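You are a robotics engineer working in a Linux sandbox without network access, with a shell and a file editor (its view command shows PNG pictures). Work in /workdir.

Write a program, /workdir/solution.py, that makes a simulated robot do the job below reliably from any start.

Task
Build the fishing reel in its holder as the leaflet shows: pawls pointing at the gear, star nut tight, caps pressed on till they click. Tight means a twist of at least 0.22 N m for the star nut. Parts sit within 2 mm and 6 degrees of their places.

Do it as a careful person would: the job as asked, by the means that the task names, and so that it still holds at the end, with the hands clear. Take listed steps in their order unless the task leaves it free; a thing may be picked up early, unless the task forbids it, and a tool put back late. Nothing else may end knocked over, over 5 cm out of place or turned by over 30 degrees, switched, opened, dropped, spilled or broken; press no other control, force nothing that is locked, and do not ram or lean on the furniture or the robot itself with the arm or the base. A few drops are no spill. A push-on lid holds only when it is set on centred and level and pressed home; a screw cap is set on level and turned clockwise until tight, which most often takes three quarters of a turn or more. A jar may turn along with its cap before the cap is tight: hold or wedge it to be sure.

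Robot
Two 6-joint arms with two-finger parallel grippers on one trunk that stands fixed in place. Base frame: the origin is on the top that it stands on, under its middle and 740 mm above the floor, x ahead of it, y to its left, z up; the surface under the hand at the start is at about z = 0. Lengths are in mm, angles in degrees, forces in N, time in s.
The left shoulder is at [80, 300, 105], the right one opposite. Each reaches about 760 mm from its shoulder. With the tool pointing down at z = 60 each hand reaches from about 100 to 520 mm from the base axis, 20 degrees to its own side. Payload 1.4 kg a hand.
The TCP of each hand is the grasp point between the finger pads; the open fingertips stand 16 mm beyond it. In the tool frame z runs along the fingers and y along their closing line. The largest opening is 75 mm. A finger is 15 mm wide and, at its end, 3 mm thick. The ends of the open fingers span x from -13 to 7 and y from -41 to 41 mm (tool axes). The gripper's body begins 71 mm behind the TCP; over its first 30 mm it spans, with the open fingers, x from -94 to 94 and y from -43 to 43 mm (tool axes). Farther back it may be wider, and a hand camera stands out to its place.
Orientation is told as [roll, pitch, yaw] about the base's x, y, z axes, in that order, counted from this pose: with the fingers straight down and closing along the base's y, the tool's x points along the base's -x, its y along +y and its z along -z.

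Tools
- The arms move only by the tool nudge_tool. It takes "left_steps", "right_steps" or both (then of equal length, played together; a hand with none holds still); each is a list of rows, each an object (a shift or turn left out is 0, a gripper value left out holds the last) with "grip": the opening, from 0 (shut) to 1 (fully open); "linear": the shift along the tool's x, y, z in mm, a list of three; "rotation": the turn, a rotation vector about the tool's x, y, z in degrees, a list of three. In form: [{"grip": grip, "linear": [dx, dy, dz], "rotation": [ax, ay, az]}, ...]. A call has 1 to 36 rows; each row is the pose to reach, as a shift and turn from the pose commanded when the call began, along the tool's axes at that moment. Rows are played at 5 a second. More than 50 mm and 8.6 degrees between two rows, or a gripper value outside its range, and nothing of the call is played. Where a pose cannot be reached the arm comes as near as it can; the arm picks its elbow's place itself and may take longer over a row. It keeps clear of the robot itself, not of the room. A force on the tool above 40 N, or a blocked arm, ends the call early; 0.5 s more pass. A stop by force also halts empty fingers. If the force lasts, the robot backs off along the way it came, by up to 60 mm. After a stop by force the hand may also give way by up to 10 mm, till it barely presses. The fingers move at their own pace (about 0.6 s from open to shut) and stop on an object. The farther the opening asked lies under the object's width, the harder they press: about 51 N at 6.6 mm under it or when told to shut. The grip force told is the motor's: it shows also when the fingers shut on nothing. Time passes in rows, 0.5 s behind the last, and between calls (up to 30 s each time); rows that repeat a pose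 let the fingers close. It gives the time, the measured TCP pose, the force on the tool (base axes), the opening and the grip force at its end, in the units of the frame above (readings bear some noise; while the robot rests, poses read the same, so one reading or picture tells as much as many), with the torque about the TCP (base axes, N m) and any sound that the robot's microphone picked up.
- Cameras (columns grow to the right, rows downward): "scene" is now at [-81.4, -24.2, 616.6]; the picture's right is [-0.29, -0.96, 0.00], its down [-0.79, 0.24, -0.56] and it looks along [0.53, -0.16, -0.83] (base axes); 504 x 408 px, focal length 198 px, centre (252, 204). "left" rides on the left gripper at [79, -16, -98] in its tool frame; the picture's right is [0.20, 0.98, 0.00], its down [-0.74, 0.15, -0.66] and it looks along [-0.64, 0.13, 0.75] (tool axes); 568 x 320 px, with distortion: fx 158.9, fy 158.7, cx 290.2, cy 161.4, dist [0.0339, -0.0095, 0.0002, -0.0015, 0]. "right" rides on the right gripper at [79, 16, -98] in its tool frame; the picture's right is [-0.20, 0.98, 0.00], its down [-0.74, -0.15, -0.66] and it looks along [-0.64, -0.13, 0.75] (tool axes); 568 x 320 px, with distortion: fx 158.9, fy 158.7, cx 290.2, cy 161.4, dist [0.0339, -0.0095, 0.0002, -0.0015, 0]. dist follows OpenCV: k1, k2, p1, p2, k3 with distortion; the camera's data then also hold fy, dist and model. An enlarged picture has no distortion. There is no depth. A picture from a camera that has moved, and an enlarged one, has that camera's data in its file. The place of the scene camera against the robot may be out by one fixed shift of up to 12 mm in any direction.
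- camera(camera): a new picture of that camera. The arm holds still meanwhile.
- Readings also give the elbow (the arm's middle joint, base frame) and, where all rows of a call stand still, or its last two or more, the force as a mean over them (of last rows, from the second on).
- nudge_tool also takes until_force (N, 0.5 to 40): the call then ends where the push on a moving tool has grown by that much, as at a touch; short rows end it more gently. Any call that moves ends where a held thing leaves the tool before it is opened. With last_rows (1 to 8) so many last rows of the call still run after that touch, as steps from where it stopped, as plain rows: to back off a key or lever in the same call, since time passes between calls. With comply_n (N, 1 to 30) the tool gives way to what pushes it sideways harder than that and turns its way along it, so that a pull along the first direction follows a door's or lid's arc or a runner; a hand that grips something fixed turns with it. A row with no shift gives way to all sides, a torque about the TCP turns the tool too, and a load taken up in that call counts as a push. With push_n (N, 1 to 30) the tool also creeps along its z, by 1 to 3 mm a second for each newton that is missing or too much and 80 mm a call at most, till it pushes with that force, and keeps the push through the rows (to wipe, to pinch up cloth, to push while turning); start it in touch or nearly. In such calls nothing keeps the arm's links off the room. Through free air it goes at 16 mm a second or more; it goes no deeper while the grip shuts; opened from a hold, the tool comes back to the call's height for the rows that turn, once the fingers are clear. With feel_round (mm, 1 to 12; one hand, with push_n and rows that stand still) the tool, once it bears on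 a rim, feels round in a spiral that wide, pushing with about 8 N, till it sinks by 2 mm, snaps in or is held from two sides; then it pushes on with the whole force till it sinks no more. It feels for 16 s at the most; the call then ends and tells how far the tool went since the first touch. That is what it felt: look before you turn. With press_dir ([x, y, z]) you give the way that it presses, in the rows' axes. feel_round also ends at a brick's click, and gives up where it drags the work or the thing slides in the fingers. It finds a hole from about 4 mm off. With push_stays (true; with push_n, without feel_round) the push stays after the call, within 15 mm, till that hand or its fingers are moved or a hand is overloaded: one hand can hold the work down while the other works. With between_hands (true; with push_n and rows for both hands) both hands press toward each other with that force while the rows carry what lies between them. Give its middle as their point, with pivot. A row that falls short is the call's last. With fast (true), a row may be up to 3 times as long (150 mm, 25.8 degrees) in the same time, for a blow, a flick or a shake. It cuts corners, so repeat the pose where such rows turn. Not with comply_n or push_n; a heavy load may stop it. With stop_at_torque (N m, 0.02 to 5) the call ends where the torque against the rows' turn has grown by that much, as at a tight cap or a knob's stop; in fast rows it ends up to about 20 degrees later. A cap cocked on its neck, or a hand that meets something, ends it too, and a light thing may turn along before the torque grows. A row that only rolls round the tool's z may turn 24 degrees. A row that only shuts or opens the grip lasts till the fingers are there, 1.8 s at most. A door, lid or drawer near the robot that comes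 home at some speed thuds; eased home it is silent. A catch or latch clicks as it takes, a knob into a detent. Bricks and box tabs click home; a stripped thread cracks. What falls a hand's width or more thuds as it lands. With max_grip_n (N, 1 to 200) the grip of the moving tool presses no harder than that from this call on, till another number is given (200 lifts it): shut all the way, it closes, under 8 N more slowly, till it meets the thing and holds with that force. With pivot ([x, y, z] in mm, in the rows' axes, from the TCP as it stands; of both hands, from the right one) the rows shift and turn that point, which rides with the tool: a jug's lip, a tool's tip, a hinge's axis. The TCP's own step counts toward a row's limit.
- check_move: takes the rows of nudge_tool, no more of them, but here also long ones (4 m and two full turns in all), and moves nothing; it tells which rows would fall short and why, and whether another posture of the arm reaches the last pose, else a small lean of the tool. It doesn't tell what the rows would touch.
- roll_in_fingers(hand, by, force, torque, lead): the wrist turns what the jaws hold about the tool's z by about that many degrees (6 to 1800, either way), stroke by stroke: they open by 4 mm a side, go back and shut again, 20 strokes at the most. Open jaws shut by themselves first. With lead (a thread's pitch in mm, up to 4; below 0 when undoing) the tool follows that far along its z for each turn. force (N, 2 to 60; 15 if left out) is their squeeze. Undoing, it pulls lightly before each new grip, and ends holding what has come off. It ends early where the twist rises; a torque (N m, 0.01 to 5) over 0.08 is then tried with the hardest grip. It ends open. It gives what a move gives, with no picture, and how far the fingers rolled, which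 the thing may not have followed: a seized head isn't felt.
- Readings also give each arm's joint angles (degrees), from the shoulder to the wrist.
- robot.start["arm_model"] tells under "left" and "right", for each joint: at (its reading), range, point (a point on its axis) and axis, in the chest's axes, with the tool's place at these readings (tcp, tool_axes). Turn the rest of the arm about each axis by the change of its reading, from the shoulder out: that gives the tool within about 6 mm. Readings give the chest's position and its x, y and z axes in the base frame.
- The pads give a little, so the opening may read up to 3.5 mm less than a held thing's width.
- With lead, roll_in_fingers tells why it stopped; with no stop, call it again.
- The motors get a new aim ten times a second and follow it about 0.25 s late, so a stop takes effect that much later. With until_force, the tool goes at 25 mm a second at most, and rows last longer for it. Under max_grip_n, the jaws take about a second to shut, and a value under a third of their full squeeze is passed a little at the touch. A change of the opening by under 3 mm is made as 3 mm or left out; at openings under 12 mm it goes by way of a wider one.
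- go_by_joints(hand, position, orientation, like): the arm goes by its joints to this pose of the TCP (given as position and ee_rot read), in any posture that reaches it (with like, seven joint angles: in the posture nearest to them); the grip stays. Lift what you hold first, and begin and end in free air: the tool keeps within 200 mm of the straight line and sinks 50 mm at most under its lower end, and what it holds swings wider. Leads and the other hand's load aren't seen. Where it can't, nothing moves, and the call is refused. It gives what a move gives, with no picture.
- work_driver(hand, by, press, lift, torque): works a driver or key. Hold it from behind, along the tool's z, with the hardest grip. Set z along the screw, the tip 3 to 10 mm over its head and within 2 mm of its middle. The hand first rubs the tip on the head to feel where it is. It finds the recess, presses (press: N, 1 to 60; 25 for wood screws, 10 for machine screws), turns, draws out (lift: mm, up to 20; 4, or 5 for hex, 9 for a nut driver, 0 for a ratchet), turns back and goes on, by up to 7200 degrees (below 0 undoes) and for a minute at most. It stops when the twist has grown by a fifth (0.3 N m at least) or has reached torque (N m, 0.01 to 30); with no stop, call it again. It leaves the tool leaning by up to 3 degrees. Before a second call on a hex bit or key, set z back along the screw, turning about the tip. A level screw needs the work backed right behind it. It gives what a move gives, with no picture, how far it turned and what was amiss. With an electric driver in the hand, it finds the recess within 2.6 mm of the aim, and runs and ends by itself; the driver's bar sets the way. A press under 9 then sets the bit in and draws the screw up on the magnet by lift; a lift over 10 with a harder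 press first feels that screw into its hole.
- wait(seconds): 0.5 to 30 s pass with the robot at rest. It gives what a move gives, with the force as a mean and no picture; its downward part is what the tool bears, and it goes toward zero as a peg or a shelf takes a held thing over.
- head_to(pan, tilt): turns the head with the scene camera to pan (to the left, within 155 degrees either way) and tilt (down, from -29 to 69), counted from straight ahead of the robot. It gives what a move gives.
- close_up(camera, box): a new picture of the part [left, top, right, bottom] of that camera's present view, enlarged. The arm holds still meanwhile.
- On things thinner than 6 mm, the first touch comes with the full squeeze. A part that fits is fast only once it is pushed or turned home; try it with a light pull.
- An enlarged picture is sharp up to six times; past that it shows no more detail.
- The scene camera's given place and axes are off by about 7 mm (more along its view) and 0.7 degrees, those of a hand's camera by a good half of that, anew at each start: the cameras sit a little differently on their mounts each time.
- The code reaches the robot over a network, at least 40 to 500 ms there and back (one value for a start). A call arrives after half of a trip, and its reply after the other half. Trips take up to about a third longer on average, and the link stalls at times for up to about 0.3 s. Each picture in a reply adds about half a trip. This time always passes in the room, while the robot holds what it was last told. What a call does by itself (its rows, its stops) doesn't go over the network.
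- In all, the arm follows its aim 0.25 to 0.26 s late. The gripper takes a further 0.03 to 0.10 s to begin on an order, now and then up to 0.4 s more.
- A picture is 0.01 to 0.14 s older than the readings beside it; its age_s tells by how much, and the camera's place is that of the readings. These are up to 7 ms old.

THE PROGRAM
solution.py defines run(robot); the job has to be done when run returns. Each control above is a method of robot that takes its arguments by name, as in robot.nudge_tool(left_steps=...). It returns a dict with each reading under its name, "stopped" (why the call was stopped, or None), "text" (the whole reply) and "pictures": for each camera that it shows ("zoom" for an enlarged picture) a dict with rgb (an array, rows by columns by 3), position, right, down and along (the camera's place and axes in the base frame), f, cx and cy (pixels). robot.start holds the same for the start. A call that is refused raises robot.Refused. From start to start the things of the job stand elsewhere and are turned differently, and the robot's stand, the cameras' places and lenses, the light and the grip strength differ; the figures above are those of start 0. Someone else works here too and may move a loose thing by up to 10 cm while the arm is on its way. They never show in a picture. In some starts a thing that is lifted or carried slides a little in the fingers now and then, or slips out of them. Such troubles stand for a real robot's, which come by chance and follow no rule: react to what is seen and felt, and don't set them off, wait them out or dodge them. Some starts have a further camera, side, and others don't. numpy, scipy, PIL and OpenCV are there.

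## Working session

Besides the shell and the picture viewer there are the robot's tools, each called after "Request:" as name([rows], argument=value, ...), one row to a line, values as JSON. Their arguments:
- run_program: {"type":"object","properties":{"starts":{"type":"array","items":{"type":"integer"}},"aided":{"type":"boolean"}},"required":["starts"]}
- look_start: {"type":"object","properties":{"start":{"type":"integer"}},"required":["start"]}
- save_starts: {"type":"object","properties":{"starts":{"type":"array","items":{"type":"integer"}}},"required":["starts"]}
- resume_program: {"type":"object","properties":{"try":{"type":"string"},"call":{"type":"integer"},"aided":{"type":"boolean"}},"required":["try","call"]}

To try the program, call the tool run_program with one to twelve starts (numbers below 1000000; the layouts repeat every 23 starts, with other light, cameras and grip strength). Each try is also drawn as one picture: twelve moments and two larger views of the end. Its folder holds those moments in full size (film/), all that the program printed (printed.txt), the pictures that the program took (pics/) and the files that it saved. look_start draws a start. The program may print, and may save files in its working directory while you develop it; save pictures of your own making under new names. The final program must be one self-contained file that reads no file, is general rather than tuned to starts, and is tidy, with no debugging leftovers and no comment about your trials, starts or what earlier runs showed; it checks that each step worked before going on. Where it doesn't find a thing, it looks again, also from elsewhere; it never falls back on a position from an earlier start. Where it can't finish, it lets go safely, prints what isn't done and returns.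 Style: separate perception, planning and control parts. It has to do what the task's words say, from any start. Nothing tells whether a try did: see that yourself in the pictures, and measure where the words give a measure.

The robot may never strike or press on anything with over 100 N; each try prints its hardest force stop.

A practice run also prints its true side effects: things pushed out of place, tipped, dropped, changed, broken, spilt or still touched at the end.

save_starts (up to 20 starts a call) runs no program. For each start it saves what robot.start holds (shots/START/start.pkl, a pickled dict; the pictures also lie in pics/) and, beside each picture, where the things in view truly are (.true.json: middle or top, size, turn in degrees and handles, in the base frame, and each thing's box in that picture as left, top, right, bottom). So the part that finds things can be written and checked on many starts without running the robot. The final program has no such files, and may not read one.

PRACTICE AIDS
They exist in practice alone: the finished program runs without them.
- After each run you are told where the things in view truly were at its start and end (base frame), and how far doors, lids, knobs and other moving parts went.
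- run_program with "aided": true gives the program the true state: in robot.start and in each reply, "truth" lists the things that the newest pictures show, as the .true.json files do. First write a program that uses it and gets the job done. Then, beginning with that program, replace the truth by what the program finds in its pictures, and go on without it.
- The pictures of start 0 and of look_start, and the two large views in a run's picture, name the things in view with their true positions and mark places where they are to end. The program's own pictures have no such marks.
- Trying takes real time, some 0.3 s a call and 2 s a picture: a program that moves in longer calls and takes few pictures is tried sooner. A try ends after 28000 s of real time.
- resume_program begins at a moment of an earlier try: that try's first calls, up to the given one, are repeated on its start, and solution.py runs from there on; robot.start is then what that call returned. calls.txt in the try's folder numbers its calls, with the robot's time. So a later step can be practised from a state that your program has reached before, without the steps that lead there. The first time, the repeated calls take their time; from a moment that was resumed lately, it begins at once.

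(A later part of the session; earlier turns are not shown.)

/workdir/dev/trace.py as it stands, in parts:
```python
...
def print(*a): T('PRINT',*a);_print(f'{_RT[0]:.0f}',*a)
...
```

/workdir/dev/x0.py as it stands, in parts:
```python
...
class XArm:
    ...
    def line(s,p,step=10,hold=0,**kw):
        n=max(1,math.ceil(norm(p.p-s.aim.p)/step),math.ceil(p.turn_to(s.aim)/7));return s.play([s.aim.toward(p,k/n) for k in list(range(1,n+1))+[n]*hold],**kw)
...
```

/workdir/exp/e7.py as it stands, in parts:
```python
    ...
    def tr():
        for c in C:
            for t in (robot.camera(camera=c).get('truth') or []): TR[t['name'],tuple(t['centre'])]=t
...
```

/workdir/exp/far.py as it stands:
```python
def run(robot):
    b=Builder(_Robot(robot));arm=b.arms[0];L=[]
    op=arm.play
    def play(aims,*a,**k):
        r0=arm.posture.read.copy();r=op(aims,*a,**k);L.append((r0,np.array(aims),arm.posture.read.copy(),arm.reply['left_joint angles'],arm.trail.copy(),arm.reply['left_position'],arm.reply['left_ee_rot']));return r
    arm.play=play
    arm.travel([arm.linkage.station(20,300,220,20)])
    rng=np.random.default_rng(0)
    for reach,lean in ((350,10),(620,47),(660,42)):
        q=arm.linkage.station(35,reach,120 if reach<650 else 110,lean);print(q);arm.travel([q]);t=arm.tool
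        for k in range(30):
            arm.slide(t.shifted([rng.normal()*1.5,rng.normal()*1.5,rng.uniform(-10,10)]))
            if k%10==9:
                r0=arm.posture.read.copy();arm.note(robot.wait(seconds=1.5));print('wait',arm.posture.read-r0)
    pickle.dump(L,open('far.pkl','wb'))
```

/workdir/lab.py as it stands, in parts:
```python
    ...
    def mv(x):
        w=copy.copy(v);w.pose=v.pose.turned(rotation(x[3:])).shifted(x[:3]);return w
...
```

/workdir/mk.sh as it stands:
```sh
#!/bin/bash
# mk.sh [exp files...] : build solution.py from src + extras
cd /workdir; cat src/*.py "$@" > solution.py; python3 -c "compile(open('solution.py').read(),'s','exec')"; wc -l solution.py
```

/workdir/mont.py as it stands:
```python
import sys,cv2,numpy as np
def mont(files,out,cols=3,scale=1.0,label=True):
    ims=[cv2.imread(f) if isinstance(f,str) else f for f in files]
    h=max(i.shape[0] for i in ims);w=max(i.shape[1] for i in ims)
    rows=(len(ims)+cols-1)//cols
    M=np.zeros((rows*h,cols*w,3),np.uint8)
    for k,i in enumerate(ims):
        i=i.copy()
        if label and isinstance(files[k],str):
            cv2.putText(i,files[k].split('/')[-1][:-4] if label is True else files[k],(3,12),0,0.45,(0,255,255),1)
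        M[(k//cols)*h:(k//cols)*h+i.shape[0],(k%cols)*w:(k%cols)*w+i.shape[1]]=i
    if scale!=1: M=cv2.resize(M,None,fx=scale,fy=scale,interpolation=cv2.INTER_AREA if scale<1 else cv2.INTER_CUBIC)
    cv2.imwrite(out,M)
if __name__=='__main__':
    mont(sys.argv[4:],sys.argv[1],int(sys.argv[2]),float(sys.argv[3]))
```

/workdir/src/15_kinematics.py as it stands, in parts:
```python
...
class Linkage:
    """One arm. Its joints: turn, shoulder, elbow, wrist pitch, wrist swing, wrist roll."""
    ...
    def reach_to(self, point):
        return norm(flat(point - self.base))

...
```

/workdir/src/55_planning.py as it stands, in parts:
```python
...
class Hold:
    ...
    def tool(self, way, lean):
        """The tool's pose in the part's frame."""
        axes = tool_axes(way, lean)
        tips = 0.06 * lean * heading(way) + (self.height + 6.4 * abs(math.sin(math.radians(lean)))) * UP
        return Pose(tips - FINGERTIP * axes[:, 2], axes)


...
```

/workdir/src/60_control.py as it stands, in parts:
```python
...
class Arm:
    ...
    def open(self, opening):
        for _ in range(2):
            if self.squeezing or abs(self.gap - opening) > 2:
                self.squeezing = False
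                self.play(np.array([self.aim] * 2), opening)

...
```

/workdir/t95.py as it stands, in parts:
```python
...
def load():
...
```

Request:
run_program(starts=[168,101], aided=true)

```text
start 168: the program crashed; ended at 94 s after 70 calls; force stops 0; side effects: none; picture: runs/044_start168/film.png
truly, at the start (base frame, mm): reel back plate middle [789.0, 315.0, 49.0], turned -47.0 degrees; check pawl middle [598.0, 294.0, 5.0], turned 11.0 degrees; ratchet gear middle [711.0, 413.0, 5.0], turned -67.0 degrees; ball bearing middle [469.0, 189.0, 4.0], turned 110.0 degrees; line spool middle [172.0, 192.0, 29.0], turned -115.0 degrees; ball bearing middle [534.0, 221.0, 4.0], turned -72.0 degrees; cork washer middle [193.0, -16.0, 17.0], turned -148.0 degrees; pressure plate middle [165.0, -93.0, 4.0], turned -107.0 degrees; spacer sleeve middle [88.0, -29.0, 6.0], turned -91.0 degrees; reel handle middle [325.0, 298.0, 13.0], turned 5.0 degrees; reel handle middle [316.0, -10.0, 13.0], turned 24.0 degrees; line guard middle [420.0, 260.0, 21.0], turned 2.0 degrees; star nut middle [220.0, -220.0, 6.0], turned -32.0 degrees; spindle cap middle [89.0, -180.0, 7.0], turned -81.0 degrees; handle cap middle [613.0, 227.0, 7.0], turned -149.0 degrees; handle cap middle [514.0, 144.0, 7.0], turned -72.0 degrees
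truly, at the end (base frame, mm): reel back plate middle [789.0, 315.0, 49.0], turned -47.0 degrees; check pawl middle [598.0, 294.0, 5.0], turned 11.0 degrees; ratchet gear middle [711.0, 413.0, 5.0], turned -67.0 degrees; ball bearing middle [469.0, 189.0, 4.0], turned 110.0 degrees; line spool middle [172.0, 192.0, 29.0], turned -115.0 degrees; ball bearing middle [534.0, 221.0, 4.0], turned -72.0 degrees; cork washer middle [193.0, -16.0, 17.0], turned -148.0 degrees; pressure plate middle [165.0, -93.0, 4.0], turned -107.0 degrees; spacer sleeve middle [88.0, -29.0, 6.0], turned -91.0 degrees; reel handle middle [325.0, 298.0, 13.0], turned 5.0 degrees; reel handle middle [316.0, -10.0, 13.0], turned 24.0 degrees; line guard middle [420.0, 260.0, 21.0], turned 2.0 degrees; star nut middle [220.0, -220.0, 6.0], turned -32.0 degrees; spindle cap middle [89.0, -180.0, 7.0], turned -81.0 degrees; handle cap middle [613.0, 227.0, 7.0], turned -149.0 degrees; handle cap middle [514.0, 144.0, 7.0], turned -72.0 degrees
2 [35.  17.5 84.5 68.  -0.   0. ]
19 wait [-0.  0. -0. -0.  0. -0.]
33 wait [0. 0. 0. 0. 0. 0.]
46 wait [0. 0. 0. 0. 0. 0.]
46 [35.  51.4 41.8 39.8  0.   0. ]
64 wait [ 0.   0.  -0.1  0.1 -0.1  0. ]
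79 wait [ 0.   0.  -0.  -0.  -0.1  0.1]
93 wait [0. 0. 0. 0. 0. 0.]
93 [35.  67.4 13.8 56.8 -0.  -0. ]
Traceback (most recent call last):
  File "solution.py", line 3479, in run
    q=arm.linkage.station(35,reach,120 if reach<650 else 110,lean);print(q);arm.travel([q]);t=arm.tool
                                                                            ~~~~~~~~~~^^^^^
  File "solution.py", line 3333, in <lambda>
    old=getattr(cls,name);setattr(cls,name,lambda *a,**k:f(old,*a,**k));return f
                                                         ~^^^^^^^^^^^^
  File "solution.py", line 3389, in _
    def _(old,s,st,*a,**k): T(' travel',s.side,[s.posture.tool_at(q).p.astype(int).tolist() for q in st]);return old(s,st,*a,**k)
                                                                                                                 ~~~^^^^^^^^^^^^^
  File "solution.py", line 2452, in travel
    raise Trouble("the arm was stopped on its way")
<run_path>.Trouble: the arm was stopped on its way

start 101: the program crashed; ended at 98 s after 70 calls; force stops 0; side effects: none; picture: runs/044_start101/film.png
truly, at the start (base frame, mm): reel back plate middle [292.0, 389.0, 49.0], turned 36.0 degrees; check pawl middle [543.0, 375.0, 5.0], turned -83.0 degrees; ratchet gear middle [800.0, 451.0, 5.0], turned 116.0 degrees; ball bearing middle [665.0, 303.0, 4.0], turned 121.0 degrees; line spool middle [165.0, 75.0, 29.0], turned -117.0 degrees; ball bearing middle [431.0, 330.0, 4.0], turned 83.0 degrees; cork washer middle [434.0, 21.0, 17.0], turned -165.0 degrees; pressure plate middle [106.0, -55.0, 4.0], turned -143.0 degrees; spacer sleeve middle [335.0, -89.0, 6.0], turned -141.0 degrees; reel handle middle [76.0, -20.0, 13.0], turned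 -64.0 degrees; reel handle middle [291.0, -211.0, 13.0], turned -99.0 degrees; line guard middle [500.0, 332.0, 21.0], turned 142.0 degrees; star nut middle [201.0, -129.0, 6.0], turned -76.0 degrees; spindle cap middle [33.0, -104.0, 7.0], turned -124.0 degrees; handle cap middle [503.0, 121.0, 7.0], turned 160.0 degrees; handle cap middle [529.0, 172.0, 7.0], turned 109.0 degrees
truly, at the end (base frame, mm): reel back plate middle [348.0, 434.0, 49.0], turned 37.0 degrees; check pawl middle [543.0, 375.0, 5.0], turned -83.0 degrees; ratchet gear middle [800.0, 451.0, 5.0], turned 116.0 degrees; ball bearing middle [665.0, 303.0, 4.0], turned 121.0 degrees; line spool middle [165.0, 75.0, 29.0], turned -117.0 degrees; ball bearing middle [431.0, 330.0, 4.0], turned 83.0 degrees; cork washer middle [434.0, 21.0, 17.0], turned -165.0 degrees; pressure plate middle [106.0, -55.0, 4.0], turned -143.0 degrees; spacer sleeve middle [335.0, -89.0, 6.0], turned -141.0 degrees; reel handle middle [76.0, -20.0, 13.0], turned -64.0 degrees; reel handle middle [291.0, -211.0, 13.0], turned -99.0 degrees; line guard middle [500.0, 332.0, 21.0], turned 142.0 degrees; star nut middle [201.0, -129.0, 6.0], turned -76.0 degrees; spindle cap middle [33.0, -104.0, 7.0], turned -124.0 degrees; handle cap middle [503.0, 121.0, 7.0], turned 160.0 degrees; handle cap middle [529.0, 172.0, 7.0], turned 109.0 degrees
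2 [35.  17.5 84.5 68.  -0.   0. ]
19 wait [0. 0. 0. 0. 0. 0.]
34 wait [0. 0. 0. 0. 0. 0.]
48 wait [ 0. -0.  0. -0. -0.  0.]
48 [35.  51.4 41.8 39.8  0.   0. ]
66 wait [0. 0. 0. 0. 0. 0.]
82 wait [0. 0. 0. 0. 0. 0.]
96 wait [-0.   0.2 -0.4  0.3  0.  -0. ]
96 [35.  67.4 13.8 56.8 -0.  -0. ]
Traceback (most recent call last):
  File "solution.py", line 3479, in run
    q=arm.linkage.station(35,reach,120 if reach<650 else 110,lean);print(q);arm.travel([q]);t=arm.tool
                                                                            ~~~~~~~~~~^^^^^
  File "solution.py", line 3333, in <lambda>
    old=getattr(cls,name);setattr(cls,name,lambda *a,**k:f(old,*a,**k));return f
                                                         ~^^^^^^^^^^^^
  File "solution.py", line 3389, in _
    def _(old,s,st,*a,**k): T(' travel',s.side,[s.posture.tool_at(q).p.astype(int).tolist() for q in st]);return old(s,st,*a,**k)
                                                                                                                 ~~~^^^^^^^^^^^^^
  File "solution.py", line 2452, in travel
    raise Trouble("the arm was stopped on its way")
<run_path>.Trouble: the arm was stopped on its way
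```

```bash
cd /workdir && sed -i 's/,(660,42)//; s/(350,10),(620,47)/(350,10),(640,50)/; s/120 if reach<650 else 110/130 if reach<400 else 70/; s/range(30)/range(40)/' exp/far.py && ./mk.sh dev/trace.py exp/far.py
```

```text
3484 solution.py
```

Request:
run_program(starts=[168,99], aided=true)

```text
start 168: the program ran to its end; ended at 121 s after 91 calls; force stops 0; side effects: none; picture: runs/045_start168/film.png
truly, at the start (base frame, mm): reel back plate middle [789.0, 315.0, 49.0], turned -47.0 degrees; check pawl middle [598.0, 294.0, 5.0], turned 11.0 degrees; ratchet gear middle [711.0, 413.0, 5.0], turned -67.0 degrees; ball bearing middle [469.0, 189.0, 4.0], turned 110.0 degrees; line spool middle [172.0, 192.0, 29.0], turned -115.0 degrees; ball bearing middle [534.0, 221.0, 4.0], turned -72.0 degrees; cork washer middle [193.0, -16.0, 17.0], turned -148.0 degrees; pressure plate middle [165.0, -93.0, 4.0], turned -107.0 degrees; spacer sleeve middle [88.0, -29.0, 6.0], turned -91.0 degrees; reel handle middle [325.0, 298.0, 13.0], turned 5.0 degrees; reel handle middle [316.0, -10.0, 13.0], turned 24.0 degrees; line guard middle [420.0, 260.0, 21.0], turned 2.0 degrees; star nut middle [220.0, -220.0, 6.0], turned -32.0 degrees; spindle cap middle [89.0, -180.0, 7.0], turned -81.0 degrees; handle cap middle [613.0, 227.0, 7.0], turned -149.0 degrees; handle cap middle [514.0, 144.0, 7.0], turned -72.0 degrees
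truly, at the end (base frame, mm): reel back plate middle [789.0, 315.0, 49.0], turned -47.0 degrees; check pawl middle [598.0, 294.0, 5.0], turned 11.0 degrees; ratchet gear middle [711.0, 413.0, 5.0], turned -67.0 degrees; ball bearing middle [469.0, 189.0, 4.0], turned 110.0 degrees; line spool middle [172.0, 192.0, 29.0], turned -115.0 degrees; ball bearing middle [534.0, 221.0, 4.0], turned -72.0 degrees; cork washer middle [193.0, -16.0, 17.0], turned -148.0 degrees; pressure plate middle [165.0, -93.0, 4.0], turned -107.0 degrees; spacer sleeve middle [88.0, -29.0, 6.0], turned -91.0 degrees; reel handle middle [325.0, 298.0, 13.0], turned 5.0 degrees; reel handle middle [316.0, -10.0, 13.0], turned 24.0 degrees; line guard middle [420.0, 260.0, 21.0], turned 2.0 degrees; star nut middle [220.0, -220.0, 6.0], turned -32.0 degrees; spindle cap middle [89.0, -180.0, 7.0], turned -81.0 degrees; handle cap middle [613.0, 227.0, 7.0], turned -149.0 degrees; handle cap middle [514.0, 144.0, 7.0], turned -72.0 degrees
2 [35.  17.6 82.1 70.3 -0.   0. ]
19 wait [0. 0. 0. 0. 0. 0.]
33 wait [0. 0. 0. 0. 0. 0.]
46 wait [0. 0. 0. 0. 0. 0.]
61 wait [0. 0. 0. 0. 0. 0.]
61 [35.  53.4 51.3 25.3  0.   0. ]
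79 wait [-0.  -0.1  0.3 -0.3  0.   0. ]
93 wait [-0.  0. -0.  0.  0. -0.]
107 wait [ 0.  -0.   0.1 -0.  -0.   0. ]
121 wait [ 0.  0. -0.  0.  0.  0.]

start 99: the program ran to its end; ended at 144 s after 91 calls; force stops 0; side effects: none; picture: runs/045_start99/film.png
truly, at the start (base frame, mm): reel back plate middle [789.0, 315.0, 49.0], turned -47.0 degrees; check pawl middle [598.0, 294.0, 5.0], turned 11.0 degrees; ratchet gear middle [711.0, 413.0, 5.0], turned -67.0 degrees; ball bearing middle [469.0, 189.0, 4.0], turned 110.0 degrees; line spool middle [172.0, 192.0, 29.0], turned -115.0 degrees; ball bearing middle [534.0, 221.0, 4.0], turned -72.0 degrees; cork washer middle [193.0, -16.0, 17.0], turned -148.0 degrees; pressure plate middle [165.0, -93.0, 4.0], turned -107.0 degrees; spacer sleeve middle [88.0, -29.0, 6.0], turned -91.0 degrees; reel handle middle [325.0, 298.0, 13.0], turned 5.0 degrees; reel handle middle [316.0, -10.0, 13.0], turned 24.0 degrees; line guard middle [420.0, 260.0, 21.0], turned 2.0 degrees; star nut middle [220.0, -220.0, 6.0], turned -32.0 degrees; spindle cap middle [89.0, -180.0, 7.0], turned -81.0 degrees; handle cap middle [613.0, 227.0, 7.0], turned -149.0 degrees; handle cap middle [514.0, 144.0, 7.0], turned -72.0 degrees
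truly, at the end (base frame, mm): reel back plate middle [789.0, 315.0, 49.0], turned -47.0 degrees; check pawl middle [598.0, 294.0, 5.0], turned 11.0 degrees; ratchet gear middle [711.0, 413.0, 5.0], turned -67.0 degrees; ball bearing middle [469.0, 189.0, 4.0], turned 110.0 degrees; line spool middle [172.0, 192.0, 29.0], turned -115.0 degrees; ball bearing middle [534.0, 221.0, 4.0], turned -72.0 degrees; cork washer middle [193.0, -16.0, 17.0], turned -148.0 degrees; pressure plate middle [165.0, -93.0, 4.0], turned -107.0 degrees; spacer sleeve middle [88.0, -29.0, 6.0], turned -91.0 degrees; reel handle middle [325.0, 298.0, 13.0], turned 5.0 degrees; reel handle middle [316.0, -10.0, 13.0], turned 24.0 degrees; line guard middle [420.0, 260.0, 21.0], turned 2.0 degrees; star nut middle [220.0, -220.0, 6.0], turned -32.0 degrees; spindle cap middle [89.0, -180.0, 7.0], turned -81.0 degrees; handle cap middle [613.0, 227.0, 7.0], turned -149.0 degrees; handle cap middle [514.0, 144.0, 7.0], turned -72.0 degrees
2 [35.  17.6 82.1 70.3 -0.   0. ]
22 wait [ 0.  0. -0.  0.  0.  0.]
39 wait [0. 0. 0. 0. 0. 0.]
55 wait [0. 0. 0. 0. 0. 0.]
73 wait [-0.  -0.2  0.2 -0.2 -0.   0.1]
73 [35.  53.4 51.3 25.3  0.   0. ]
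94 wait [0. 0. 0. 0. 0. 0.]
111 wait [-0. -0.  0. -0.  0. -0.]
128 wait [0. 0. 0. 0. 0. 0.]
144 wait [0. 0. 0. 0. 0. 0.]
```

```bash
cd /workdir && cat > m22.py <<'EOF'
from lab import *
for s in (168,99):
    L=pickle.load(open(f'runs/045_start{s}/far.pkl','rb'));print(s,L[-1][3],L[-1][5],L[-1][6])
    for i in list(range(30,42))+list(range(43,72)):
        r0,aims,r1,ja,tr,*_=L[i];pa=L[i-1][1][-1]
        print('%2d n%d'%(i,len(aims)),' | '.join('da %5.2f mv %5.2f ah %5.2f [%5.2f %5.2f]'%(aims[-1][j]-pa[j],r1[j]-r0[j],aims[-1][j]-r1[j],*tr[:,j]) for j in (1,2)))
    break
EOF
python3 m22.py; grep slide runs/045_start99/trace.txt | awk '{$1=$1};1' | sed 's/\[ /[/g' | cut -c1-70 | sed -n '41,80p' | awk '{printf "%s %s; ", $5,$9} END {print ""}';  grep slide runs/045_start168/trace.txt | awk '{$1=$1};1' | sed 's/\[ /[/g; s/ \]/]/g' | cut -c1-70 | sed -n '41,80p' | awk '{printf "%s %s; ", $5,$9} END {print ""}'
```

```text
168 [-35.0, 51.7, 0.0, 50.3, 27.1, 89.9, 0.0] [582.9, 665.4, 90.2] [-0.1, -50.8, 35.0]
30 n2 da -1.88 mv -1.03 ah -0.76 [-0.80  0.52] | da  2.80 mv  1.41 ah  0.49 [-0.70  0.61]
31 n2 da  1.95 mv  0.32 ah  0.87 [-0.78  0.52] | da -2.23 mv -0.88 ah -0.86 [-0.70  0.56]
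32 n4 da -0.29 mv  0.13 ah  0.45 [-0.77  0.65] | da  4.97 mv  3.90 ah  0.21 [-0.77  0.55]
33 n5 da  0.59 mv  0.55 ah  0.49 [-0.77  0.65] | da -6.32 mv -5.67 ah -0.45 [-0.79  0.42]
34 n2 da -1.55 mv -0.24 ah -0.82 [-0.78  0.58] | da  1.68 mv  0.75 ah  0.49 [-0.65  0.43]
35 n4 da -0.95 mv -1.03 ah -0.73 [-0.80  0.58] | da  4.24 mv  4.16 ah  0.57 [-0.65  0.46]
36 n2 da  2.15 mv  0.70 ah  0.72 [-0.77  0.58] | da -2.28 mv -0.97 ah -0.74 [-0.64  0.51]
37 n4 da -1.42 mv -0.16 ah -0.54 [-0.76  0.64] | da -2.75 mv -2.29 ah -1.20 [-0.69  0.50]
38 n2 da -0.24 mv -0.59 ah -0.19 [-0.76  0.64] | da  2.72 mv  1.89 ah -0.37 [-0.82  0.49]
39 n4 da  1.35 mv  0.45 ah  0.71 [-0.63  0.66] | da  2.67 mv  1.95 ah  0.34 [-0.84  0.35]
40 n5 da  0.32 mv  0.26 ah  0.76 [-0.62  0.68] | da -5.73 mv -4.26 ah -1.13 [-0.84  0.35]
41 n5 da -1.51 mv -0.05 ah -0.70 [-0.62  0.72] | da  5.38 mv  3.55 ah  0.70 [-0.97  0.33]
43 n4 da  0.81 mv  0.87 ah  0.67 [-0.65  0.72] | da -4.14 mv -4.24 ah -0.36 [-0.95  0.47]
44 n5 da -1.78 mv -0.08 ah -1.03 [-0.66  0.69] | da  5.47 mv  4.64 ah  0.48 [-0.82  0.48]
45 n2 da -0.78 mv -0.59 ah -1.22 [-0.79  0.68] | da  1.73 mv  1.39 ah  0.82 [-0.82  0.48]
46 n4 da  0.22 mv -0.36 ah -0.64 [-0.93  0.66] | da -3.89 mv -2.21 ah -0.87 [-0.80  0.62]
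47 n4 da -0.73 mv -0.53 ah -0.83 [-0.80  0.68] | da  4.20 mv  3.46 ah -0.13 [-0.83  0.61]
48 n4 da  2.78 mv  0.97 ah  0.98 [-0.81  0.68] | da -5.40 mv -4.92 ah -0.61 [-0.85  0.48]
49 n2 da  0.47 mv  0.13 ah  1.32 [-0.80  0.81] | da -0.18 mv  0.14 ah -0.93 [-0.74  0.49]
50 n4 da -3.09 mv -0.34 ah -1.42 [-0.78  0.95] | da  5.82 mv  4.33 ah  0.56 [-0.83  0.48]
51 n2 da  2.66 mv -0.15 ah  1.39 [-0.92  0.93] | da -2.58 mv -1.03 ah -0.98 [-0.82  0.52]
52 n4 da -0.19 mv  0.36 ah  0.83 [-0.90  1.07] | da -3.04 mv -3.11 ah -0.92 [-0.89  0.51]
53 n4 da -2.24 mv -0.27 ah -1.01 [-0.91  0.96] | da  5.29 mv  3.80 ah  0.28 [-0.91  0.51]
54 n4 da  0.73 mv -0.19 ah -0.09 [-0.96  0.96] | da -4.46 mv -3.58 ah -0.60 [-0.92  0.40]
55 n2 da  1.14 mv  0.19 ah  0.85 [-0.96  0.96] | da -0.39 mv -0.58 ah -0.41 [-0.78  0.42]
56 n4 da  0.28 mv  0.33 ah  0.80 [-0.96  0.91] | da  2.60 mv  2.03 ah  0.15 [-0.65  0.43]
57 n4 da -2.88 mv -1.10 ah -0.99 [-0.97  0.86] | da -0.07 mv  0.76 ah -0.68 [-0.66  0.31]
58 n4 da  2.43 mv  0.31 ah  1.13 [-0.98  0.86] | da -2.25 mv -1.99 ah -0.94 [-0.66  0.31]
59 n4 da  0.44 mv  0.27 ah  1.31 [-0.96  0.98] | da  2.73 mv  2.13 ah -0.35 [-0.79  0.29]
60 n2 da  1.16 mv  1.10 ah  1.37 [-0.95  1.12] | da -2.26 mv -0.39 ah -2.22 [-0.80  0.16]
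61 n4 da -2.79 mv -0.19 ah -1.22 [-0.93  1.23] | da -0.98 mv -2.75 ah -0.45 [-0.94  0.14]
62 n2 da -0.21 mv -0.48 ah -0.95 [-1.06  1.22] | da  0.87 mv  0.38 ah  0.04 [-0.80  0.16]
63 n4 da -0.27 mv -0.49 ah -0.74 [-1.01  1.22] | da  3.29 mv  3.17 ah  0.20 [-0.81  0.11]
64 n2 da  0.12 mv  0.04 ah -0.66 [-0.89  1.24] | da  0.42 mv  0.34 ah  0.28 [-0.81  0.15]
65 n2 da  1.66 mv -0.07 ah  1.07 [-0.89  1.24] | da -2.96 mv -1.28 ah -1.40 [-0.80  0.21]
66 n2 da  0.77 mv  0.28 ah  1.56 [-0.89  1.24] | da -0.80 mv -0.31 ah -1.90 [-0.93  0.19]
67 n4 da -3.13 mv -0.45 ah -1.13 [-0.88  1.37] | da -0.33 mv -0.79 ah -1.44 [-1.07  0.18]
68 n2 da  3.53 mv  0.39 ah  2.01 [-0.99  1.36] | da -1.55 mv -1.14 ah -1.85 [-1.20  0.16]
69 n4 da -0.01 mv  0.85 ah  1.15 [-0.97  1.49] | da  3.67 mv  1.77 ah  0.05 [-1.34  0.15]
70 n2 da -2.81 mv -0.76 ah -0.91 [-0.99  1.36] | da  1.13 mv  1.60 ah -0.42 [-1.34  0.10]
71 n5 da -0.74 mv -0.85 ah -0.80 [-0.95  1.36] | da -3.53 mv -3.28 ah -0.66 [-1.36 -0.03]
9.3] 3.3]; -17.7] -3.2]; 0.8] -1.2]; 9.7] 3.9]; -9.1] -3.8]; 10.5] 5.4]; -6.7] 1.; -9.1] -2.3]; 0.2] 4.9]; 11. 0.8; -14.1] -2.1]; 14.5] 4.5]; -1.2] 2.4]; -11.1] -4.1]; 10.9] -6.3]; 7.9] 2.6]; -13. -0.6; -2.1] 1.5]; 8.4] 4.2]; -2.4] 2.5]; -14.6] -1.8]; 2.1] -4.2]; 12. -0.9; -1.9] 3.7]; 5.4] -5.7]; 1.4] 8.7]; -17.5] -7.6]; 5. -0.6; 18.6] 5.6]; -17. 0.5; -7.1] 0.3]; 7.3] 2.5]; 6.5] -2.6]; -14.3] 2.9]; 5.6] 2.4]; -5.8] 2.; 1.7] 3.2]; -1.7] -2.; 0.2] 0.8]; 8.9] 0.7]; 
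9.3] 3.1]; -17.6] -4.2]; 1.8] -3.2]; 11.7] 2.7]; -7.9] -4.4]; 11.1] 5.8]; -7.1] 5.4]; -13.4] -7.2]; 5.] 4.8]; 11.1] -2.3]; -12.7] -3.3]; 15.7] 3.9]; -0.6] 0.5]; -9.2] -2.7]; 9.6] -5.6]; 7.2] 1.6]; -11.9] 1.]; -4.1] -6.2]; 15.8] -1.7]; 3.2] 1.]; -13.2] 3.2]; -2.7] 0.6]; 7.3] -2.3]; 1.5] -2.5]; 11.5] -5.7]; 1.4] 2.1]; -11.2] -4.7]; 2.1] -2.8]; 18.] 6.4]; -17.7] -3.8]; -2.1] -6.2]; 13.7] 1.9]; 7.] -1.5]; -15.5] 5.6]; 3.] 3.7]; -7.1] -1.6]; 5.3] -4.6]; 6.] -1.2]; -0.6] -9.6]; 18.9] 8.2]; 
```

```bash
cd /workdir && cat > m22.py <<'EOF'
from lab import *
lk=Linkage('left')
for s in (168,99):
    L=pickle.load(open(f'runs/045_start{s}/far.pkl','rb'));print(s,L[-1][3],L[-1][2])
    for rng in (range(3,42),range(43,83)):
        R=[]
        for i in rng:
            r0,aims,r1,ja,tr,*_=L[i];R.append((aims[-1]-r1,r1-r0,aims[-1]-r0,aims[-1]-L[i-1][1][-1],np.full(6,len(aims))))
        R=np.array(R);ah,mv,e0,da,n=R.transpose(1,0,2);res=[]
        for j in (0,1,2,3):
            k=abs(mv[:,j])>.1;A=np.c_[np.ones(len(ah)),np.sign(mv[:,j])];c=np.linalg.lstsq(A[k],ah[k,j],rcond=None)[0];res.append((ah[:,j]-A@c)*k);print(' j',j,c,res[-1][k].std().round(2),end='')
        print();print(np.corrcoef(res)[np.triu_indices(4,1)])
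import matplotlib
EOF
python3 m22.py 2>&1 | head -20; cat > m23.py <<'EOF'
from lab import *
im=np.full((800,1600,3),255,'u1')
for a,s in enumerate((168,99)):
    L=pickle.load(open(f'runs/045_start{s}/far.pkl','rb'))
    for b,j in enumerate((0,1,2,3)):
        ox,oy=200+400*b,200+400*a;sc=[100,60,30,30][b]
        cv2.line(im,(ox-190,oy),(ox+190,oy),(0,0,0));cv2.line(im,(ox,oy-190),(ox,oy+190),(0,0,0))
        for k in (-1,1): cv2.line(im,(ox-190,oy+80*k),(ox+190,oy+80*k),(200,200,200));cv2.line(im,(ox+sc*k,oy-190),(ox+sc*k,oy+190),(200,200,200))
        for i in list(range(3,42))+list(range(43,83)):
            r0,aims,r1,*_=L[i];cv2.circle(im,(int(ox+sc*(aims[-1]-r0)[j]),int(oy-80*(aims[-1]-r1)[j])),4,(255,0,0) if i<42 else (0,0,255),-1 if len(aims)>2 else 1)
cv2.imwrite('v/a.png',im)
EOF
python3 m23.py
```

```text
168 [-35.0, 51.7, 0.0, 50.3, 27.1, 89.9, 0.0] [34.97 51.75 50.25 27.21 -0.07 -0.02]
 j 0 [0.03 0.15] 0.11 j 1 [-0.06  0.66] 0.25 j 2 [-0.13  0.57] 0.32 j 3 [0.   0.36] 0.25
[ 0.05 -0.15  0.17 -0.64  0.52 -0.9 ]
 j 0 [-0.04  0.12] 0.08 j 1 [0.17 1.  ] 0.54 j 2 [-0.51  0.5 ] 0.57 j 3 [0.14 0.36] 0.42
[-0.11 -0.35  0.12 -0.45  0.62 -0.78]
99 [-35.0, 51.9, 0.0, 51.1, 26.6, 89.9, 0.0] [34.96 51.86 51.14 26.61 -0.15  0.04]
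 j 0 [-0.01  0.18] 0.09 j 1 [-0.09  0.75] 0.21 j 2 [-0.19  0.58] 0.22 j 3 [0.11 0.3 ] 0.24
[ 0.07  0.01  0.07 -0.63  0.52 -0.83]
 j 0 [-0.01  0.13] 0.09 j 1 [-0.21  0.94] 0.49 j 2 [0.01 0.66] 0.51 j 3 [0.03 0.52] 0.42
[ 0.1   0.24 -0.13 -0.37  0.32 -0.76]
Traceback (most recent call last):
  File "/workdir/m22.py", line 13, in <module>
    import matplotlib
ModuleNotFoundError: No module named 'matplotlib'
```

```bash
cd /workdir && cat > m22.py <<'EOF'
from lab import *
lk=Linkage('left')
for s in (168,99):
    L=pickle.load(open(f'runs/045_start{s}/far.pkl','rb'))
    for rng in (range(3,42),range(43,83)):
        D=np.array([L[i][2][1:4]-np.array(L[i][3])[[1,3,4]] for i in rng]);print(D.mean(0),D.std(0))
L=pickle.load(open(f'runs/045_start168/far.pkl','rb'));M=pickle.load(open(f'runs/045_start99/far.pkl','rb'))
for i in range(43,83):
    print(i,len(L[i][1]),*[x for X in (L,M) for x in ('| e0',(X[i][1][-1]-X[i][0])[1:4],'ah',(X[i][1][-1]-X[i][2])[1:4])])
EOF
python3 m22.py 2>&1 | sed 's/  */ /g'
```

```text
[ 0.02 -0.04 0.04] [0.04 0.06 0.06]
[-0.03 0.02 0.01] [0.07 0.12 0.09]
[ 0.01 -0.03 0.04] [0.06 0.08 0.06]
[-0.03 0.02 0.02] [0.06 0.1 0.07]
43 4 | e0 [ 1.54 -4.6 3.3 ] ah [ 0.67 -0.36 0.23] | e0 [ 1.29 -4.3 3.22] ah [ 1.21 -1.68 1.29]
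44 5 | e0 [-1.11 5.12 -4.34] ah [-1.03 0.48 -0.47] | e0 [ 0.97 3.43 -3.04] ah [ 0.62 -0.15 0.1 ]
45 2 | e0 [-1.81 2.2 -1.56] ah [-1.22 0.82 -0.77] | e0 [-1.44 1.41 -0.83] ah [-1.36 1.27 -0.87]
46 4 | e0 [-1. -3.08 2.29] ah [-0.64 -0.87 0.32] | e0 [-1.16 -2.44 2.09] ah [-0.58 -0.8 0.48]
47 4 | e0 [-1.36 3.33 -2.55] ah [-0.83 -0.13 -0.12] | e0 [-1.28 3.21 -2.28] ah [-1.01 0.16 -0.1 ]
48 4 | e0 [ 1.95 -5.54 3.47] ah [ 0.98 -0.61 0.62] | e0 [ 1.67 -4.98 3.32] ah [ 1.19 -1.13 0.96]
49 2 | e0 [ 1.45 -0.79 0.69] ah [ 1.32 -0.93 0.85] | e0 [ 1.65 -1.54 1.03] ah [ 1.09 -1.51 1.07]
50 4 | e0 [-1.77 4.9 -3.16] ah [-1.42 0.56 -0.67] | e0 [-1.98 4.26 -2.84] ah [-1.26 0.75 -0.66]
51 2 | e0 [ 1.24 -2.02 0.39] ah [ 1.39 -0.98 0.61] | e0 [ 1.4 -1.86 -0.48] ah [ 1.32 -1.29 0.13]
52 4 | e0 [ 1.2 -4.03 4.2 ] ah [ 0.83 -0.92 0.76] | e0 [ 1.11 -4.32 4.54] ah [ 0.83 -1.06 0.86]
53 4 | e0 [-1.28 4.08 -3.73] ah [-1.01 0.28 -0.7 ] | e0 [-1.4 4.36 -3.72] ah [-1.35 0.92 -0.83]
54 4 | e0 [-0.28 -4.19 3.42] ah [-0.09 -0.6 0.44] | e0 [-1.39 -3.6 3.07] ah [-0.68 -1.17 0.83]
55 2 | e0 [ 1.04 -0.99 0.98] ah [ 0.85 -0.41 0.2 ] | e0 [ 1.25 -1.71 1.47] ah [ 1.07 -0.98 0.72]
56 4 | e0 [ 1.13 2.19 -2.71] ah [ 0.8 0.15 -0.44] | e0 [ 1.46 2.07 -2.11] ah [ 0.71 0.45 -0.45]
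57 4 | e0 [-2.09 0.08 1.36] ah [-0.99 -0.68 0.52] | e0 [-2.27 0.66 1.38] ah [-1.49 0.63 0.13]
58 4 | e0 [ 1.44 -2.93 1.46] ah [ 1.13 -0.94 0.68] | e0 [ 0.46 -2.4 0.88] ah [ 0.59 -0.79 0.05]
59 4 | e0 [ 1.58 1.78 -2.42] ah [ 1.31 -0.35 0.18] | e0 [ 1.39 2.61 -3.07] ah [ 0.82 0.57 -0.67]
60 2 | e0 [ 2.47 -2.61 1.43] ah [ 1.37 -2.22 1.04] | e0 [ 1.82 -2.07 -0.67] ah [ 0.47 -0.27 -0.32]
61 4 | e0 [-1.41 -3.2 2.76] ah [-1.22 -0.45 0.02] | e0 [-2.25 -0.99 2.28] ah [-0.89 -0.8 0.94]
62 2 | e0 [-1.43 0.42 -0.8 ] ah [-0.95 0.04 -0.19] | e0 [ 0.9 -1.03 1.37] ah [ 0.91 -0.73 0.56]
63 4 | e0 [-1.23 3.37 -3.16] ah [-0.74 0.2 -0.47] | e0 [-0.51 3.93 -3.48] ah [-0.76 1.19 -1.29]
64 2 | e0 [-0.62 0.62 -0.66] ah [-0.66 0.28 -0.38] | e0 [-1.61 1.69 -1.53] ah [-1.38 0.75 -0.72]
65 2 | e0 [ 1. -2.69 2.48] ah [ 1.07 -1.4 0.73] | e0 [-1.4 -2.73 2.3 ] ah [-0.96 -0.9 0.63]
66 2 | e0 [ 1.84 -2.2 1.02] ah [ 1.56 -1.9 0.99] | e0 [ 1.43 -1.62 0.87] ah [ 0.64 0.19 -0.04]
67 4 | e0 [-1.57 -2.23 2.34] ah [-1.13 -1.44 0.71] | e0 [-2.25 1.53 1.05] ah [-1.33 0.44 0.23]
68 2 | e0 [ 2.4 -2.99 0.8 ] ah [ 2.01 -1.85 0.65] | e0 [ 1.73 -2.38 -0.79] ah [ 0.9 0.12 -0.46]
69 4 | e0 [ 2. 1.82 -2.65] ah [ 1.15 0.05 -0.42] | e0 [ 0.86 3.73 -2.54] ah [ 0.3 0.15 -0.09]
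70 2 | e0 [-1.67 1.18 -1.29] ah [-0.91 -0.42 -0.35] | e0 [-2.02 1.17 -0.79] ah [-1.76 0.97 -0.64]
71 5 | e0 [-1.64 -3.94 3.58] ah [-0.8 -0.66 0.55] | e0 [-2.68 -2.15 3. ] ah [-1.44 0.65 -0.33]
72 5 | e0 [ 2.5 1.5 -2.33] ah [ 0.97 -0.13 0.13] | e0 [ 1.5 2.68 -3.04] ah [ 1.04 -0.09 0.19]
73 2 | e0 [-2.1 2.64 -1.75] ah [-1.66 0.45 -0.8 ] | e0 [-1.77 2.62 -1.71] ah [-1.62 1.1 -0.85]
74 4 | e0 [ 1.86 -5.03 3.01] ah [ 1.14 -0.77 0.47] | e0 [ 1.88 -4.09 2.68] ah [ 1.33 -1.32 1.16]
75 2 | e0 [-1.67 -1.62 1.94] ah [-1.38 -0.45 -0.22] | e0 [ 0.91 -2.44 2.84] ah [ 0.57 -0.44 0.37]
76 4 | e0 [-1.85 5.17 -5.3 ] ah [-0.75 0.26 -0.49] | e0 [-2.1 5.15 -4.62] ah [-1.32 0.94 -0.89]
77 2 | e0 [ 3.08 -5.43 3.52] ah [ 1.45 -0.93 0.65] | e0 [ 2.36 -4.76 3.13] ah [ 0.68 -0.06 0.41]
78 4 | e0 [-2.18 3.62 -2.22] ah [-1.32 0.49 -0.65] | e0 [-2.9 4.6 -2.59] ah [-1.48 1.38 -1.18]
79 2 | e0 [ 1.98 -3.28 1.99] ah [ 1.21 -1.56 0.83] | e0 [ 1.62 -2.38 1.51] ah [ 1.07 -0.52 0.59]
80 2 | e0 [-2.69 2. -1.1 ] ah [-1.36 0.32 -0.25] | e0 [-2.51 3.03 -1.42] ah [-1.43 0.58 -0.66]
81 2 | e0 [-0.09 0.08 0.4 ] ah [ 0.14 -1.93 1.08] | e0 [ 1.11 -0.8 -0.81] ah [ 0.66 -0.36 0.1 ]
82 5 | e0 [-1.61 -4.06 3.03] ah [-0.54 -0.91 0.4 ] | e0 [-2.28 -1.32 2.94] ah [-1.42 -0.35 0.52]
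```

View /workdir/v/a.png

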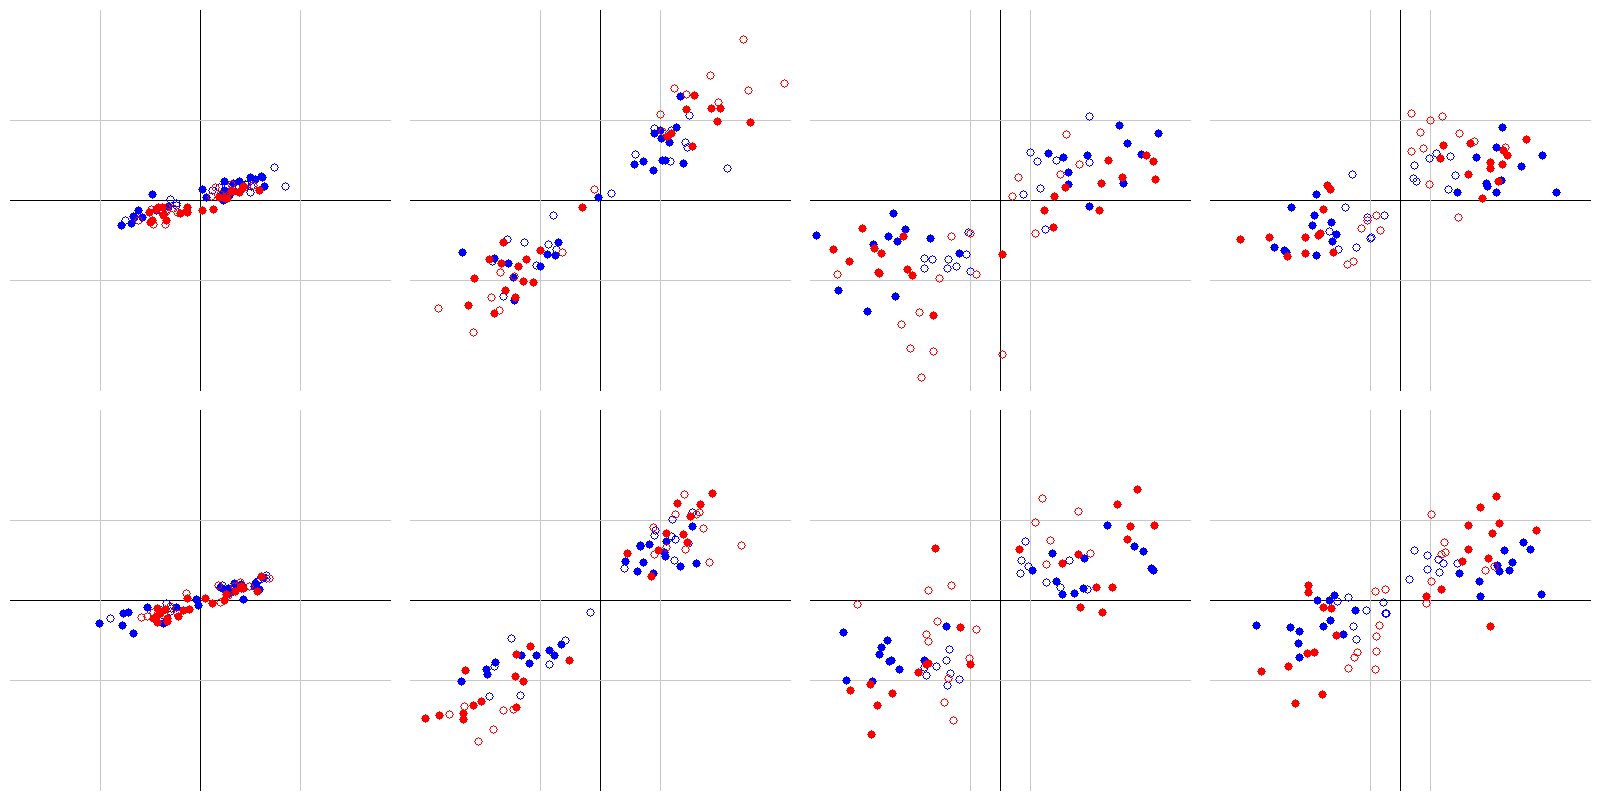

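```bash
cd /workdir && cat > m22.py <<'EOF'
from lab import *
lk=Linkage('left')
def P(q):
    t=lk.tool(q);return np.array([lk.reach_to(t.p),t.p[2],sum(q[1:4])])
for s in (168,99):
    L=pickle.load(open(f'runs/045_start{s}/far.pkl','rb'))
    for rng,h in ((range(3,42),[0,.62,.4,.3,0,0]),(range(43,83),[0,.85,.42,.3,0,0])):
        X=[];Y=[]
        for i in rng:
            r0,aims,r1,*_=L[i];mv=r1-r0;pa=L[i-1][1][-1]
            if (abs(mv[1:4])>.15).all():
                e=P(r1+np.sign(mv)*h)-P(aims[-1]);A=np.vstack([pa,aims]);st=P(A[-2])-P(A[-3])
                X.append([*np.sign(mv[1:4]),1,*(P(aims[-1])-P(pa))]);Y.append(e)
                if s==168 and i>42 or s==99 and i<42: print(i,len(aims),np.sign(mv[1:4]),'step',P(aims[-1])-P(pa),'last',st,'err',e)
        X,Y=np.array(X),np.array(Y);c=np.linalg.lstsq(X[:,:4],Y,rcond=None)[0];r=Y-X[:,:4]@c;print(len(X),'res',r.std(0),np.corrcoef(r.T)[np.triu_indices(3,1)])
EOF
python3 m22.py 2>&1 | sed 's/  */ /g'
```

```text
29 res [0.66 0.73 0.2 ] [ 0.2 -0.1 -0.53]
43 4 [ 1. -1. 1.] step [-0.42 9.69 0.72] last [0.29 1.39 0. ] err [-0.12 -1.7 0.19]
45 2 [-1. 1. -1.] step [-1.82 -0.86 -0.15] last [-1.82 -0.86 -0.15] err [-0.38 -2.46 0.44]
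46 4 [-1. -1. 1.] step [ 2.64 17.05 -0.61] last [ 0.15 1.76 -0.06] err [-1.25 -0.83 0.21]
47 4 [-1. 1. -1.] step [ -4.01 -14.31 0.6 ] last [-0.36 -1.19 0.03] err [-1.28 -3.23 0.35]
48 4 [ 1. -1. 1.] step [ 4.64 -1.38 0.96] last [ 0.7 1.66 -0.04] err [ 0.49 0.88 -0.25]
50 4 [-1. 1. -1.] step [-4.46 2.9 -1.28] last [-0.77 -2.02 0.11] err [-1.09 -6.21 0.81]
51 2 [-1. -1. -1.] step [ 3.57 -13.34 1.14] last [ 3.57 -13.34 1.14] err [ 2.4 22.86 -2.58]
52 4 [ 1. -1. 1.] step [-1.52 14.01 0.36] last [-0.23 1.67 0.09] err [-0.13 -2.52 0.06]
53 4 [-1. 1. -1.] step [-0.71 -0.48 -1.71] last [-0.17 -1.91 0. ] err [-1.89 -3.89 0.71]
54 4 [-1. -1. 1.] step [ 0.86 12.7 0.39] last [ 0.13 -1.22 0.25] err [ 0.11 7.3 -0.72]
55 2 [ 1. -1. 1.] step [ -1.04 -11. 1.29] last [ -1.04 -11. 1.29] err [-0.32 -0.21 0.09]
56 4 [ 1. 1. -1.] step [ 0.71 -13.62 -0.03] last [ 0.11 -1.38 -0.01] err [-1.45 -2.84 0.46]
57 4 [-1. 1. 1.] step [-4.1 26.76 -1.15] last [-0.11 2.03 -0.11] err [-2.91 -8.71 1.02]
58 4 [ 1. -1. 1.] step [ 3.13 -12.73 1.12] last [ 0.59 1.07 -0.11] err [-0.3 0.38 -0.14]
59 4 [ 1. 1. -1.] step [ 0.76 -15.8 0.07] last [ 0.11 -1.79 0.03] err [-0.73 0.81 -0.17]
60 2 [ 1. -1. 1.] step [2.72 0.03 0.15] last [2.72 0.03 0.15] err [-3.35 -5.07 0.54]
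61 4 [-1. -1. 1.] step [-0.98 32.62 -2.05] last [ 0.11 2.37 -0.1 ] err [-1.12 -5.07 0.69]
62 2 [-1. 1. -1.] step [ 0.01 -1.77 -0.15] last [ 0.01 -1.77 -0.15] err [-0.86 -3.55 0.38]
63 4 [-1. 1. -1.] step [ -0.98 -12.58 0.09] last [-0.18 -1.98 0.03] err [-1.24 -0.89 0.29]
67 4 [-1. -1. 1.] step [-2.07 32.62 -2.11] last [-0.2 1.73 -0.04] err [-1.86 -9.16 0.89]
68 2 [ 1. -1. 1.] step [ 3.23 -27.38 2.07] last [ 3.23 -27.38 2.07] err [-2.82 3.37 -0.08]
69 4 [ 1. 1. -1.] step [ -1.47 -17.08 0.37] last [ 0.21 -1.69 -0.02] err [-1.46 0.3 0.19]
70 2 [-1. 1. -1.] step [ 0.93 24.85 -2.55] last [ 0.93 24.85 -2.55] err [-3. -6.78 0.95]
71 5 [-1. -1. 1.] step [-1.43 22.36 -0.33] last [-0.11 1.8 -0.04] err [ 0.09 -0.46 -0.06]
72 5 [ 1. 1. -1.] step [ 0.93 -43.3 2.58] last [ 0.06 -1.78 0.07] err [-0.39 -1.44 -0. ]
73 2 [-1. 1. -1.] step [-1.33 18.58 -2.18] last [-1.33 18.58 -2.18] err [-2.02 -9.92 1.28]
74 4 [ 1. -1. 1.] step [ 3.71 -9.55 1.86] last [ 0.71 2.05 -0.12] err [-0.4 1.15 -0.11]
75 2 [-1. -1. 1.] step [-1.02 32.66 -2.2 ] last [-1.02 32.66 -2.2 ] err [-1.87 -7.45 1.08]
76 4 [-1. 1. -1.] step [ -1.08 -21.21 0.08] last [-0. -2.32 -0.07] err [-1.1 -0.6 0.25]
77 2 [ 1. -1. 1.] step [ 3.42 -12.01 2.15] last [ 3.42 -12.01 2.15] err [-0.12 3.88 -0.44]
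78 4 [-1. 1. -1.] step [-3.45 14.91 -1.96] last [-0.71 -1.08 0.08] err [-1.13 -5.6 0.75]
79 2 [ 1. -1. 1.] step [ 1.87 -16.18 2.17] last [ 1.87 -16.18 2.17] err [-1.79 -2.71 0.24]
80 2 [-1. 1. -1.] step [-3.25 22.25 -2.27] last [-3.25 22.25 -2.27] err [-0.36 -6.08 0.56]
81 2 [-1. 1. -1.] step [ -1.88 -13.74 1.67] last [ -1.88 -13.74 1.67] err [-2.87 -2.4 -0.01]
82 5 [-1. -1. 1.] step [ 0.92 28.72 -1.92] last [ 0.18 1.89 -0.1 ] err [-1.1 0.17 0.07]
35 res [0.93 3.94 0.46] [ 0.46 -0.53 -0.95]
5 4 [-1. 1. -1.] step [-5.17 -4.19 -1.19] last [-0.75 -1.68 -0. ] err [ 0.53 -0.53 0.14]
6 5 [-1. -1. 1.] step [-0.41 19.9 -0.35] last [-0.15 1.59 -0.02] err [-0.69 -2.05 0.28]
8 4 [ 1. 1. -1.] step [ 2.23 -10.88 0.22] last [ 0.27 -1.75 0.08] err [ 0.11 0.26 -0.33]
9 4 [ 1. -1. 1.] step [ 1.54 16.92 -0.33] last [0.05 1.97 0.01] err [-0.79 -1.68 0.29]
11 2 [-1. 1. -1.] step [ -4.29 -10.7 0.32] last [ -4.29 -10.7 0.32] err [ 0.1 -0.39 -0.16]
13 2 [ 1. -1. 1.] step [ 4.4 7.81 -0.52] last [ 4.4 7.81 -0.52] err [-1.63 -1.58 0.26]
16 2 [ 1. -1. 1.] step [ 3.56 4.76 -0.35] last [ 3.56 4.76 -0.35] err [-1.81 -1.26 0.27]
18 2 [ 1. -1. 1.] step [ 2.83 -5.13 1.45] last [ 2.83 -5.13 1.45] err [-1.01 0.37 -0.16]
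19 5 [-1. 1. -1.] step [ -7.21 -10.29 -0.94] last [-0.47 -1.58 0.03] err [-0.3 -1.05 0.24]
21 4 [ 1. 1. -1.] step [ -0.38 -18.45 1.5 ] last [ 0.16 -1.18 -0. ] err [ 0.22 0.66 -0.03]
23 4 [-1. -1. 1.] step [ 2.65 17.11 -0.52] last [0.06 1.64 0.04] err [-0.49 -0.88 0.15]
24 4 [ 1. 1. -1.] step [ 2.09 -20.12 2.07] last [ 0.43 -1.2 0.04] err [ 0.63 -1.07 0.02]
25 4 [-1. -1. 1.] step [-4.83 25.32 -2.1 ] last [-0.96 1.93 -0.03] err [-0.55 -1.93 0.58]
26 4 [ 1. 1. -1.] step [ 2.35 -21.87 2. ] last [ 0.48 -1.43 -0.02] err [-0.53 -0.08 0.01]
27 4 [ 1. -1. 1.] step [ 3.59 13.8 -0.46] last [ 0.39 1.48 -0.01] err [-0.58 -1.63 0.38]
28 2 [-1. 1. -1.] step [-4.52 0.56 -1.2 ] last [-4.52 0.56 -1.2 ] err [ 0.5 -2.97 0.53]
30 2 [-1. 1. -1.] step [-6.25 3.57 -1.17] last [-6.25 3.57 -1.17] err [ 0.58 -1.95 0.11]
31 2 [ 1. -1. 1.] step [ 4.9 -4.83 1.31] last [ 4.9 -4.83 1.31] err [-1.75 -0.18 -0.06]
32 4 [ 1. 1. -1.] step [ -2.54 -19.29 0.58] last [ 0. -2.25 0.03] err [0.55 0.71 0.16]
35 4 [-1. 1. -1.] step [ -3.24 -10.37 -0.46] last [-0.46 -1.91 -0. ] err [ 0.18 -0.52 0.28]
37 4 [-1. -1. 1.] step [-4.57 22.27 -1.25] last [-0.46 1.87 0.03] err [-0.3 -2.99 0.32]
39 4 [ 1. 1. -1.] step [ 0.19 -13.53 0.38] last [ 0. -2.23 0.12] err [ 0.41 -0.38 0.06]
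40 5 [ 1. -1. 1.] step [ 1.81 24.2 -0.54] last [-0.01 1.9 -0.02] err [-0.91 -1.5 0.5 ]
41 5 [-1. 1. -1.] step [ -1.84 -14.47 -1.03] last [ 0.07 -1.79 -0.03] err [-0.09 -0.45 0.1 ]
24 res [0.4 0.77 0.19] [-0.24 0.19 -0.62]
32 res [0.57 2.86 0.33] [ 0.48 -0.51 -0.9 ]
```

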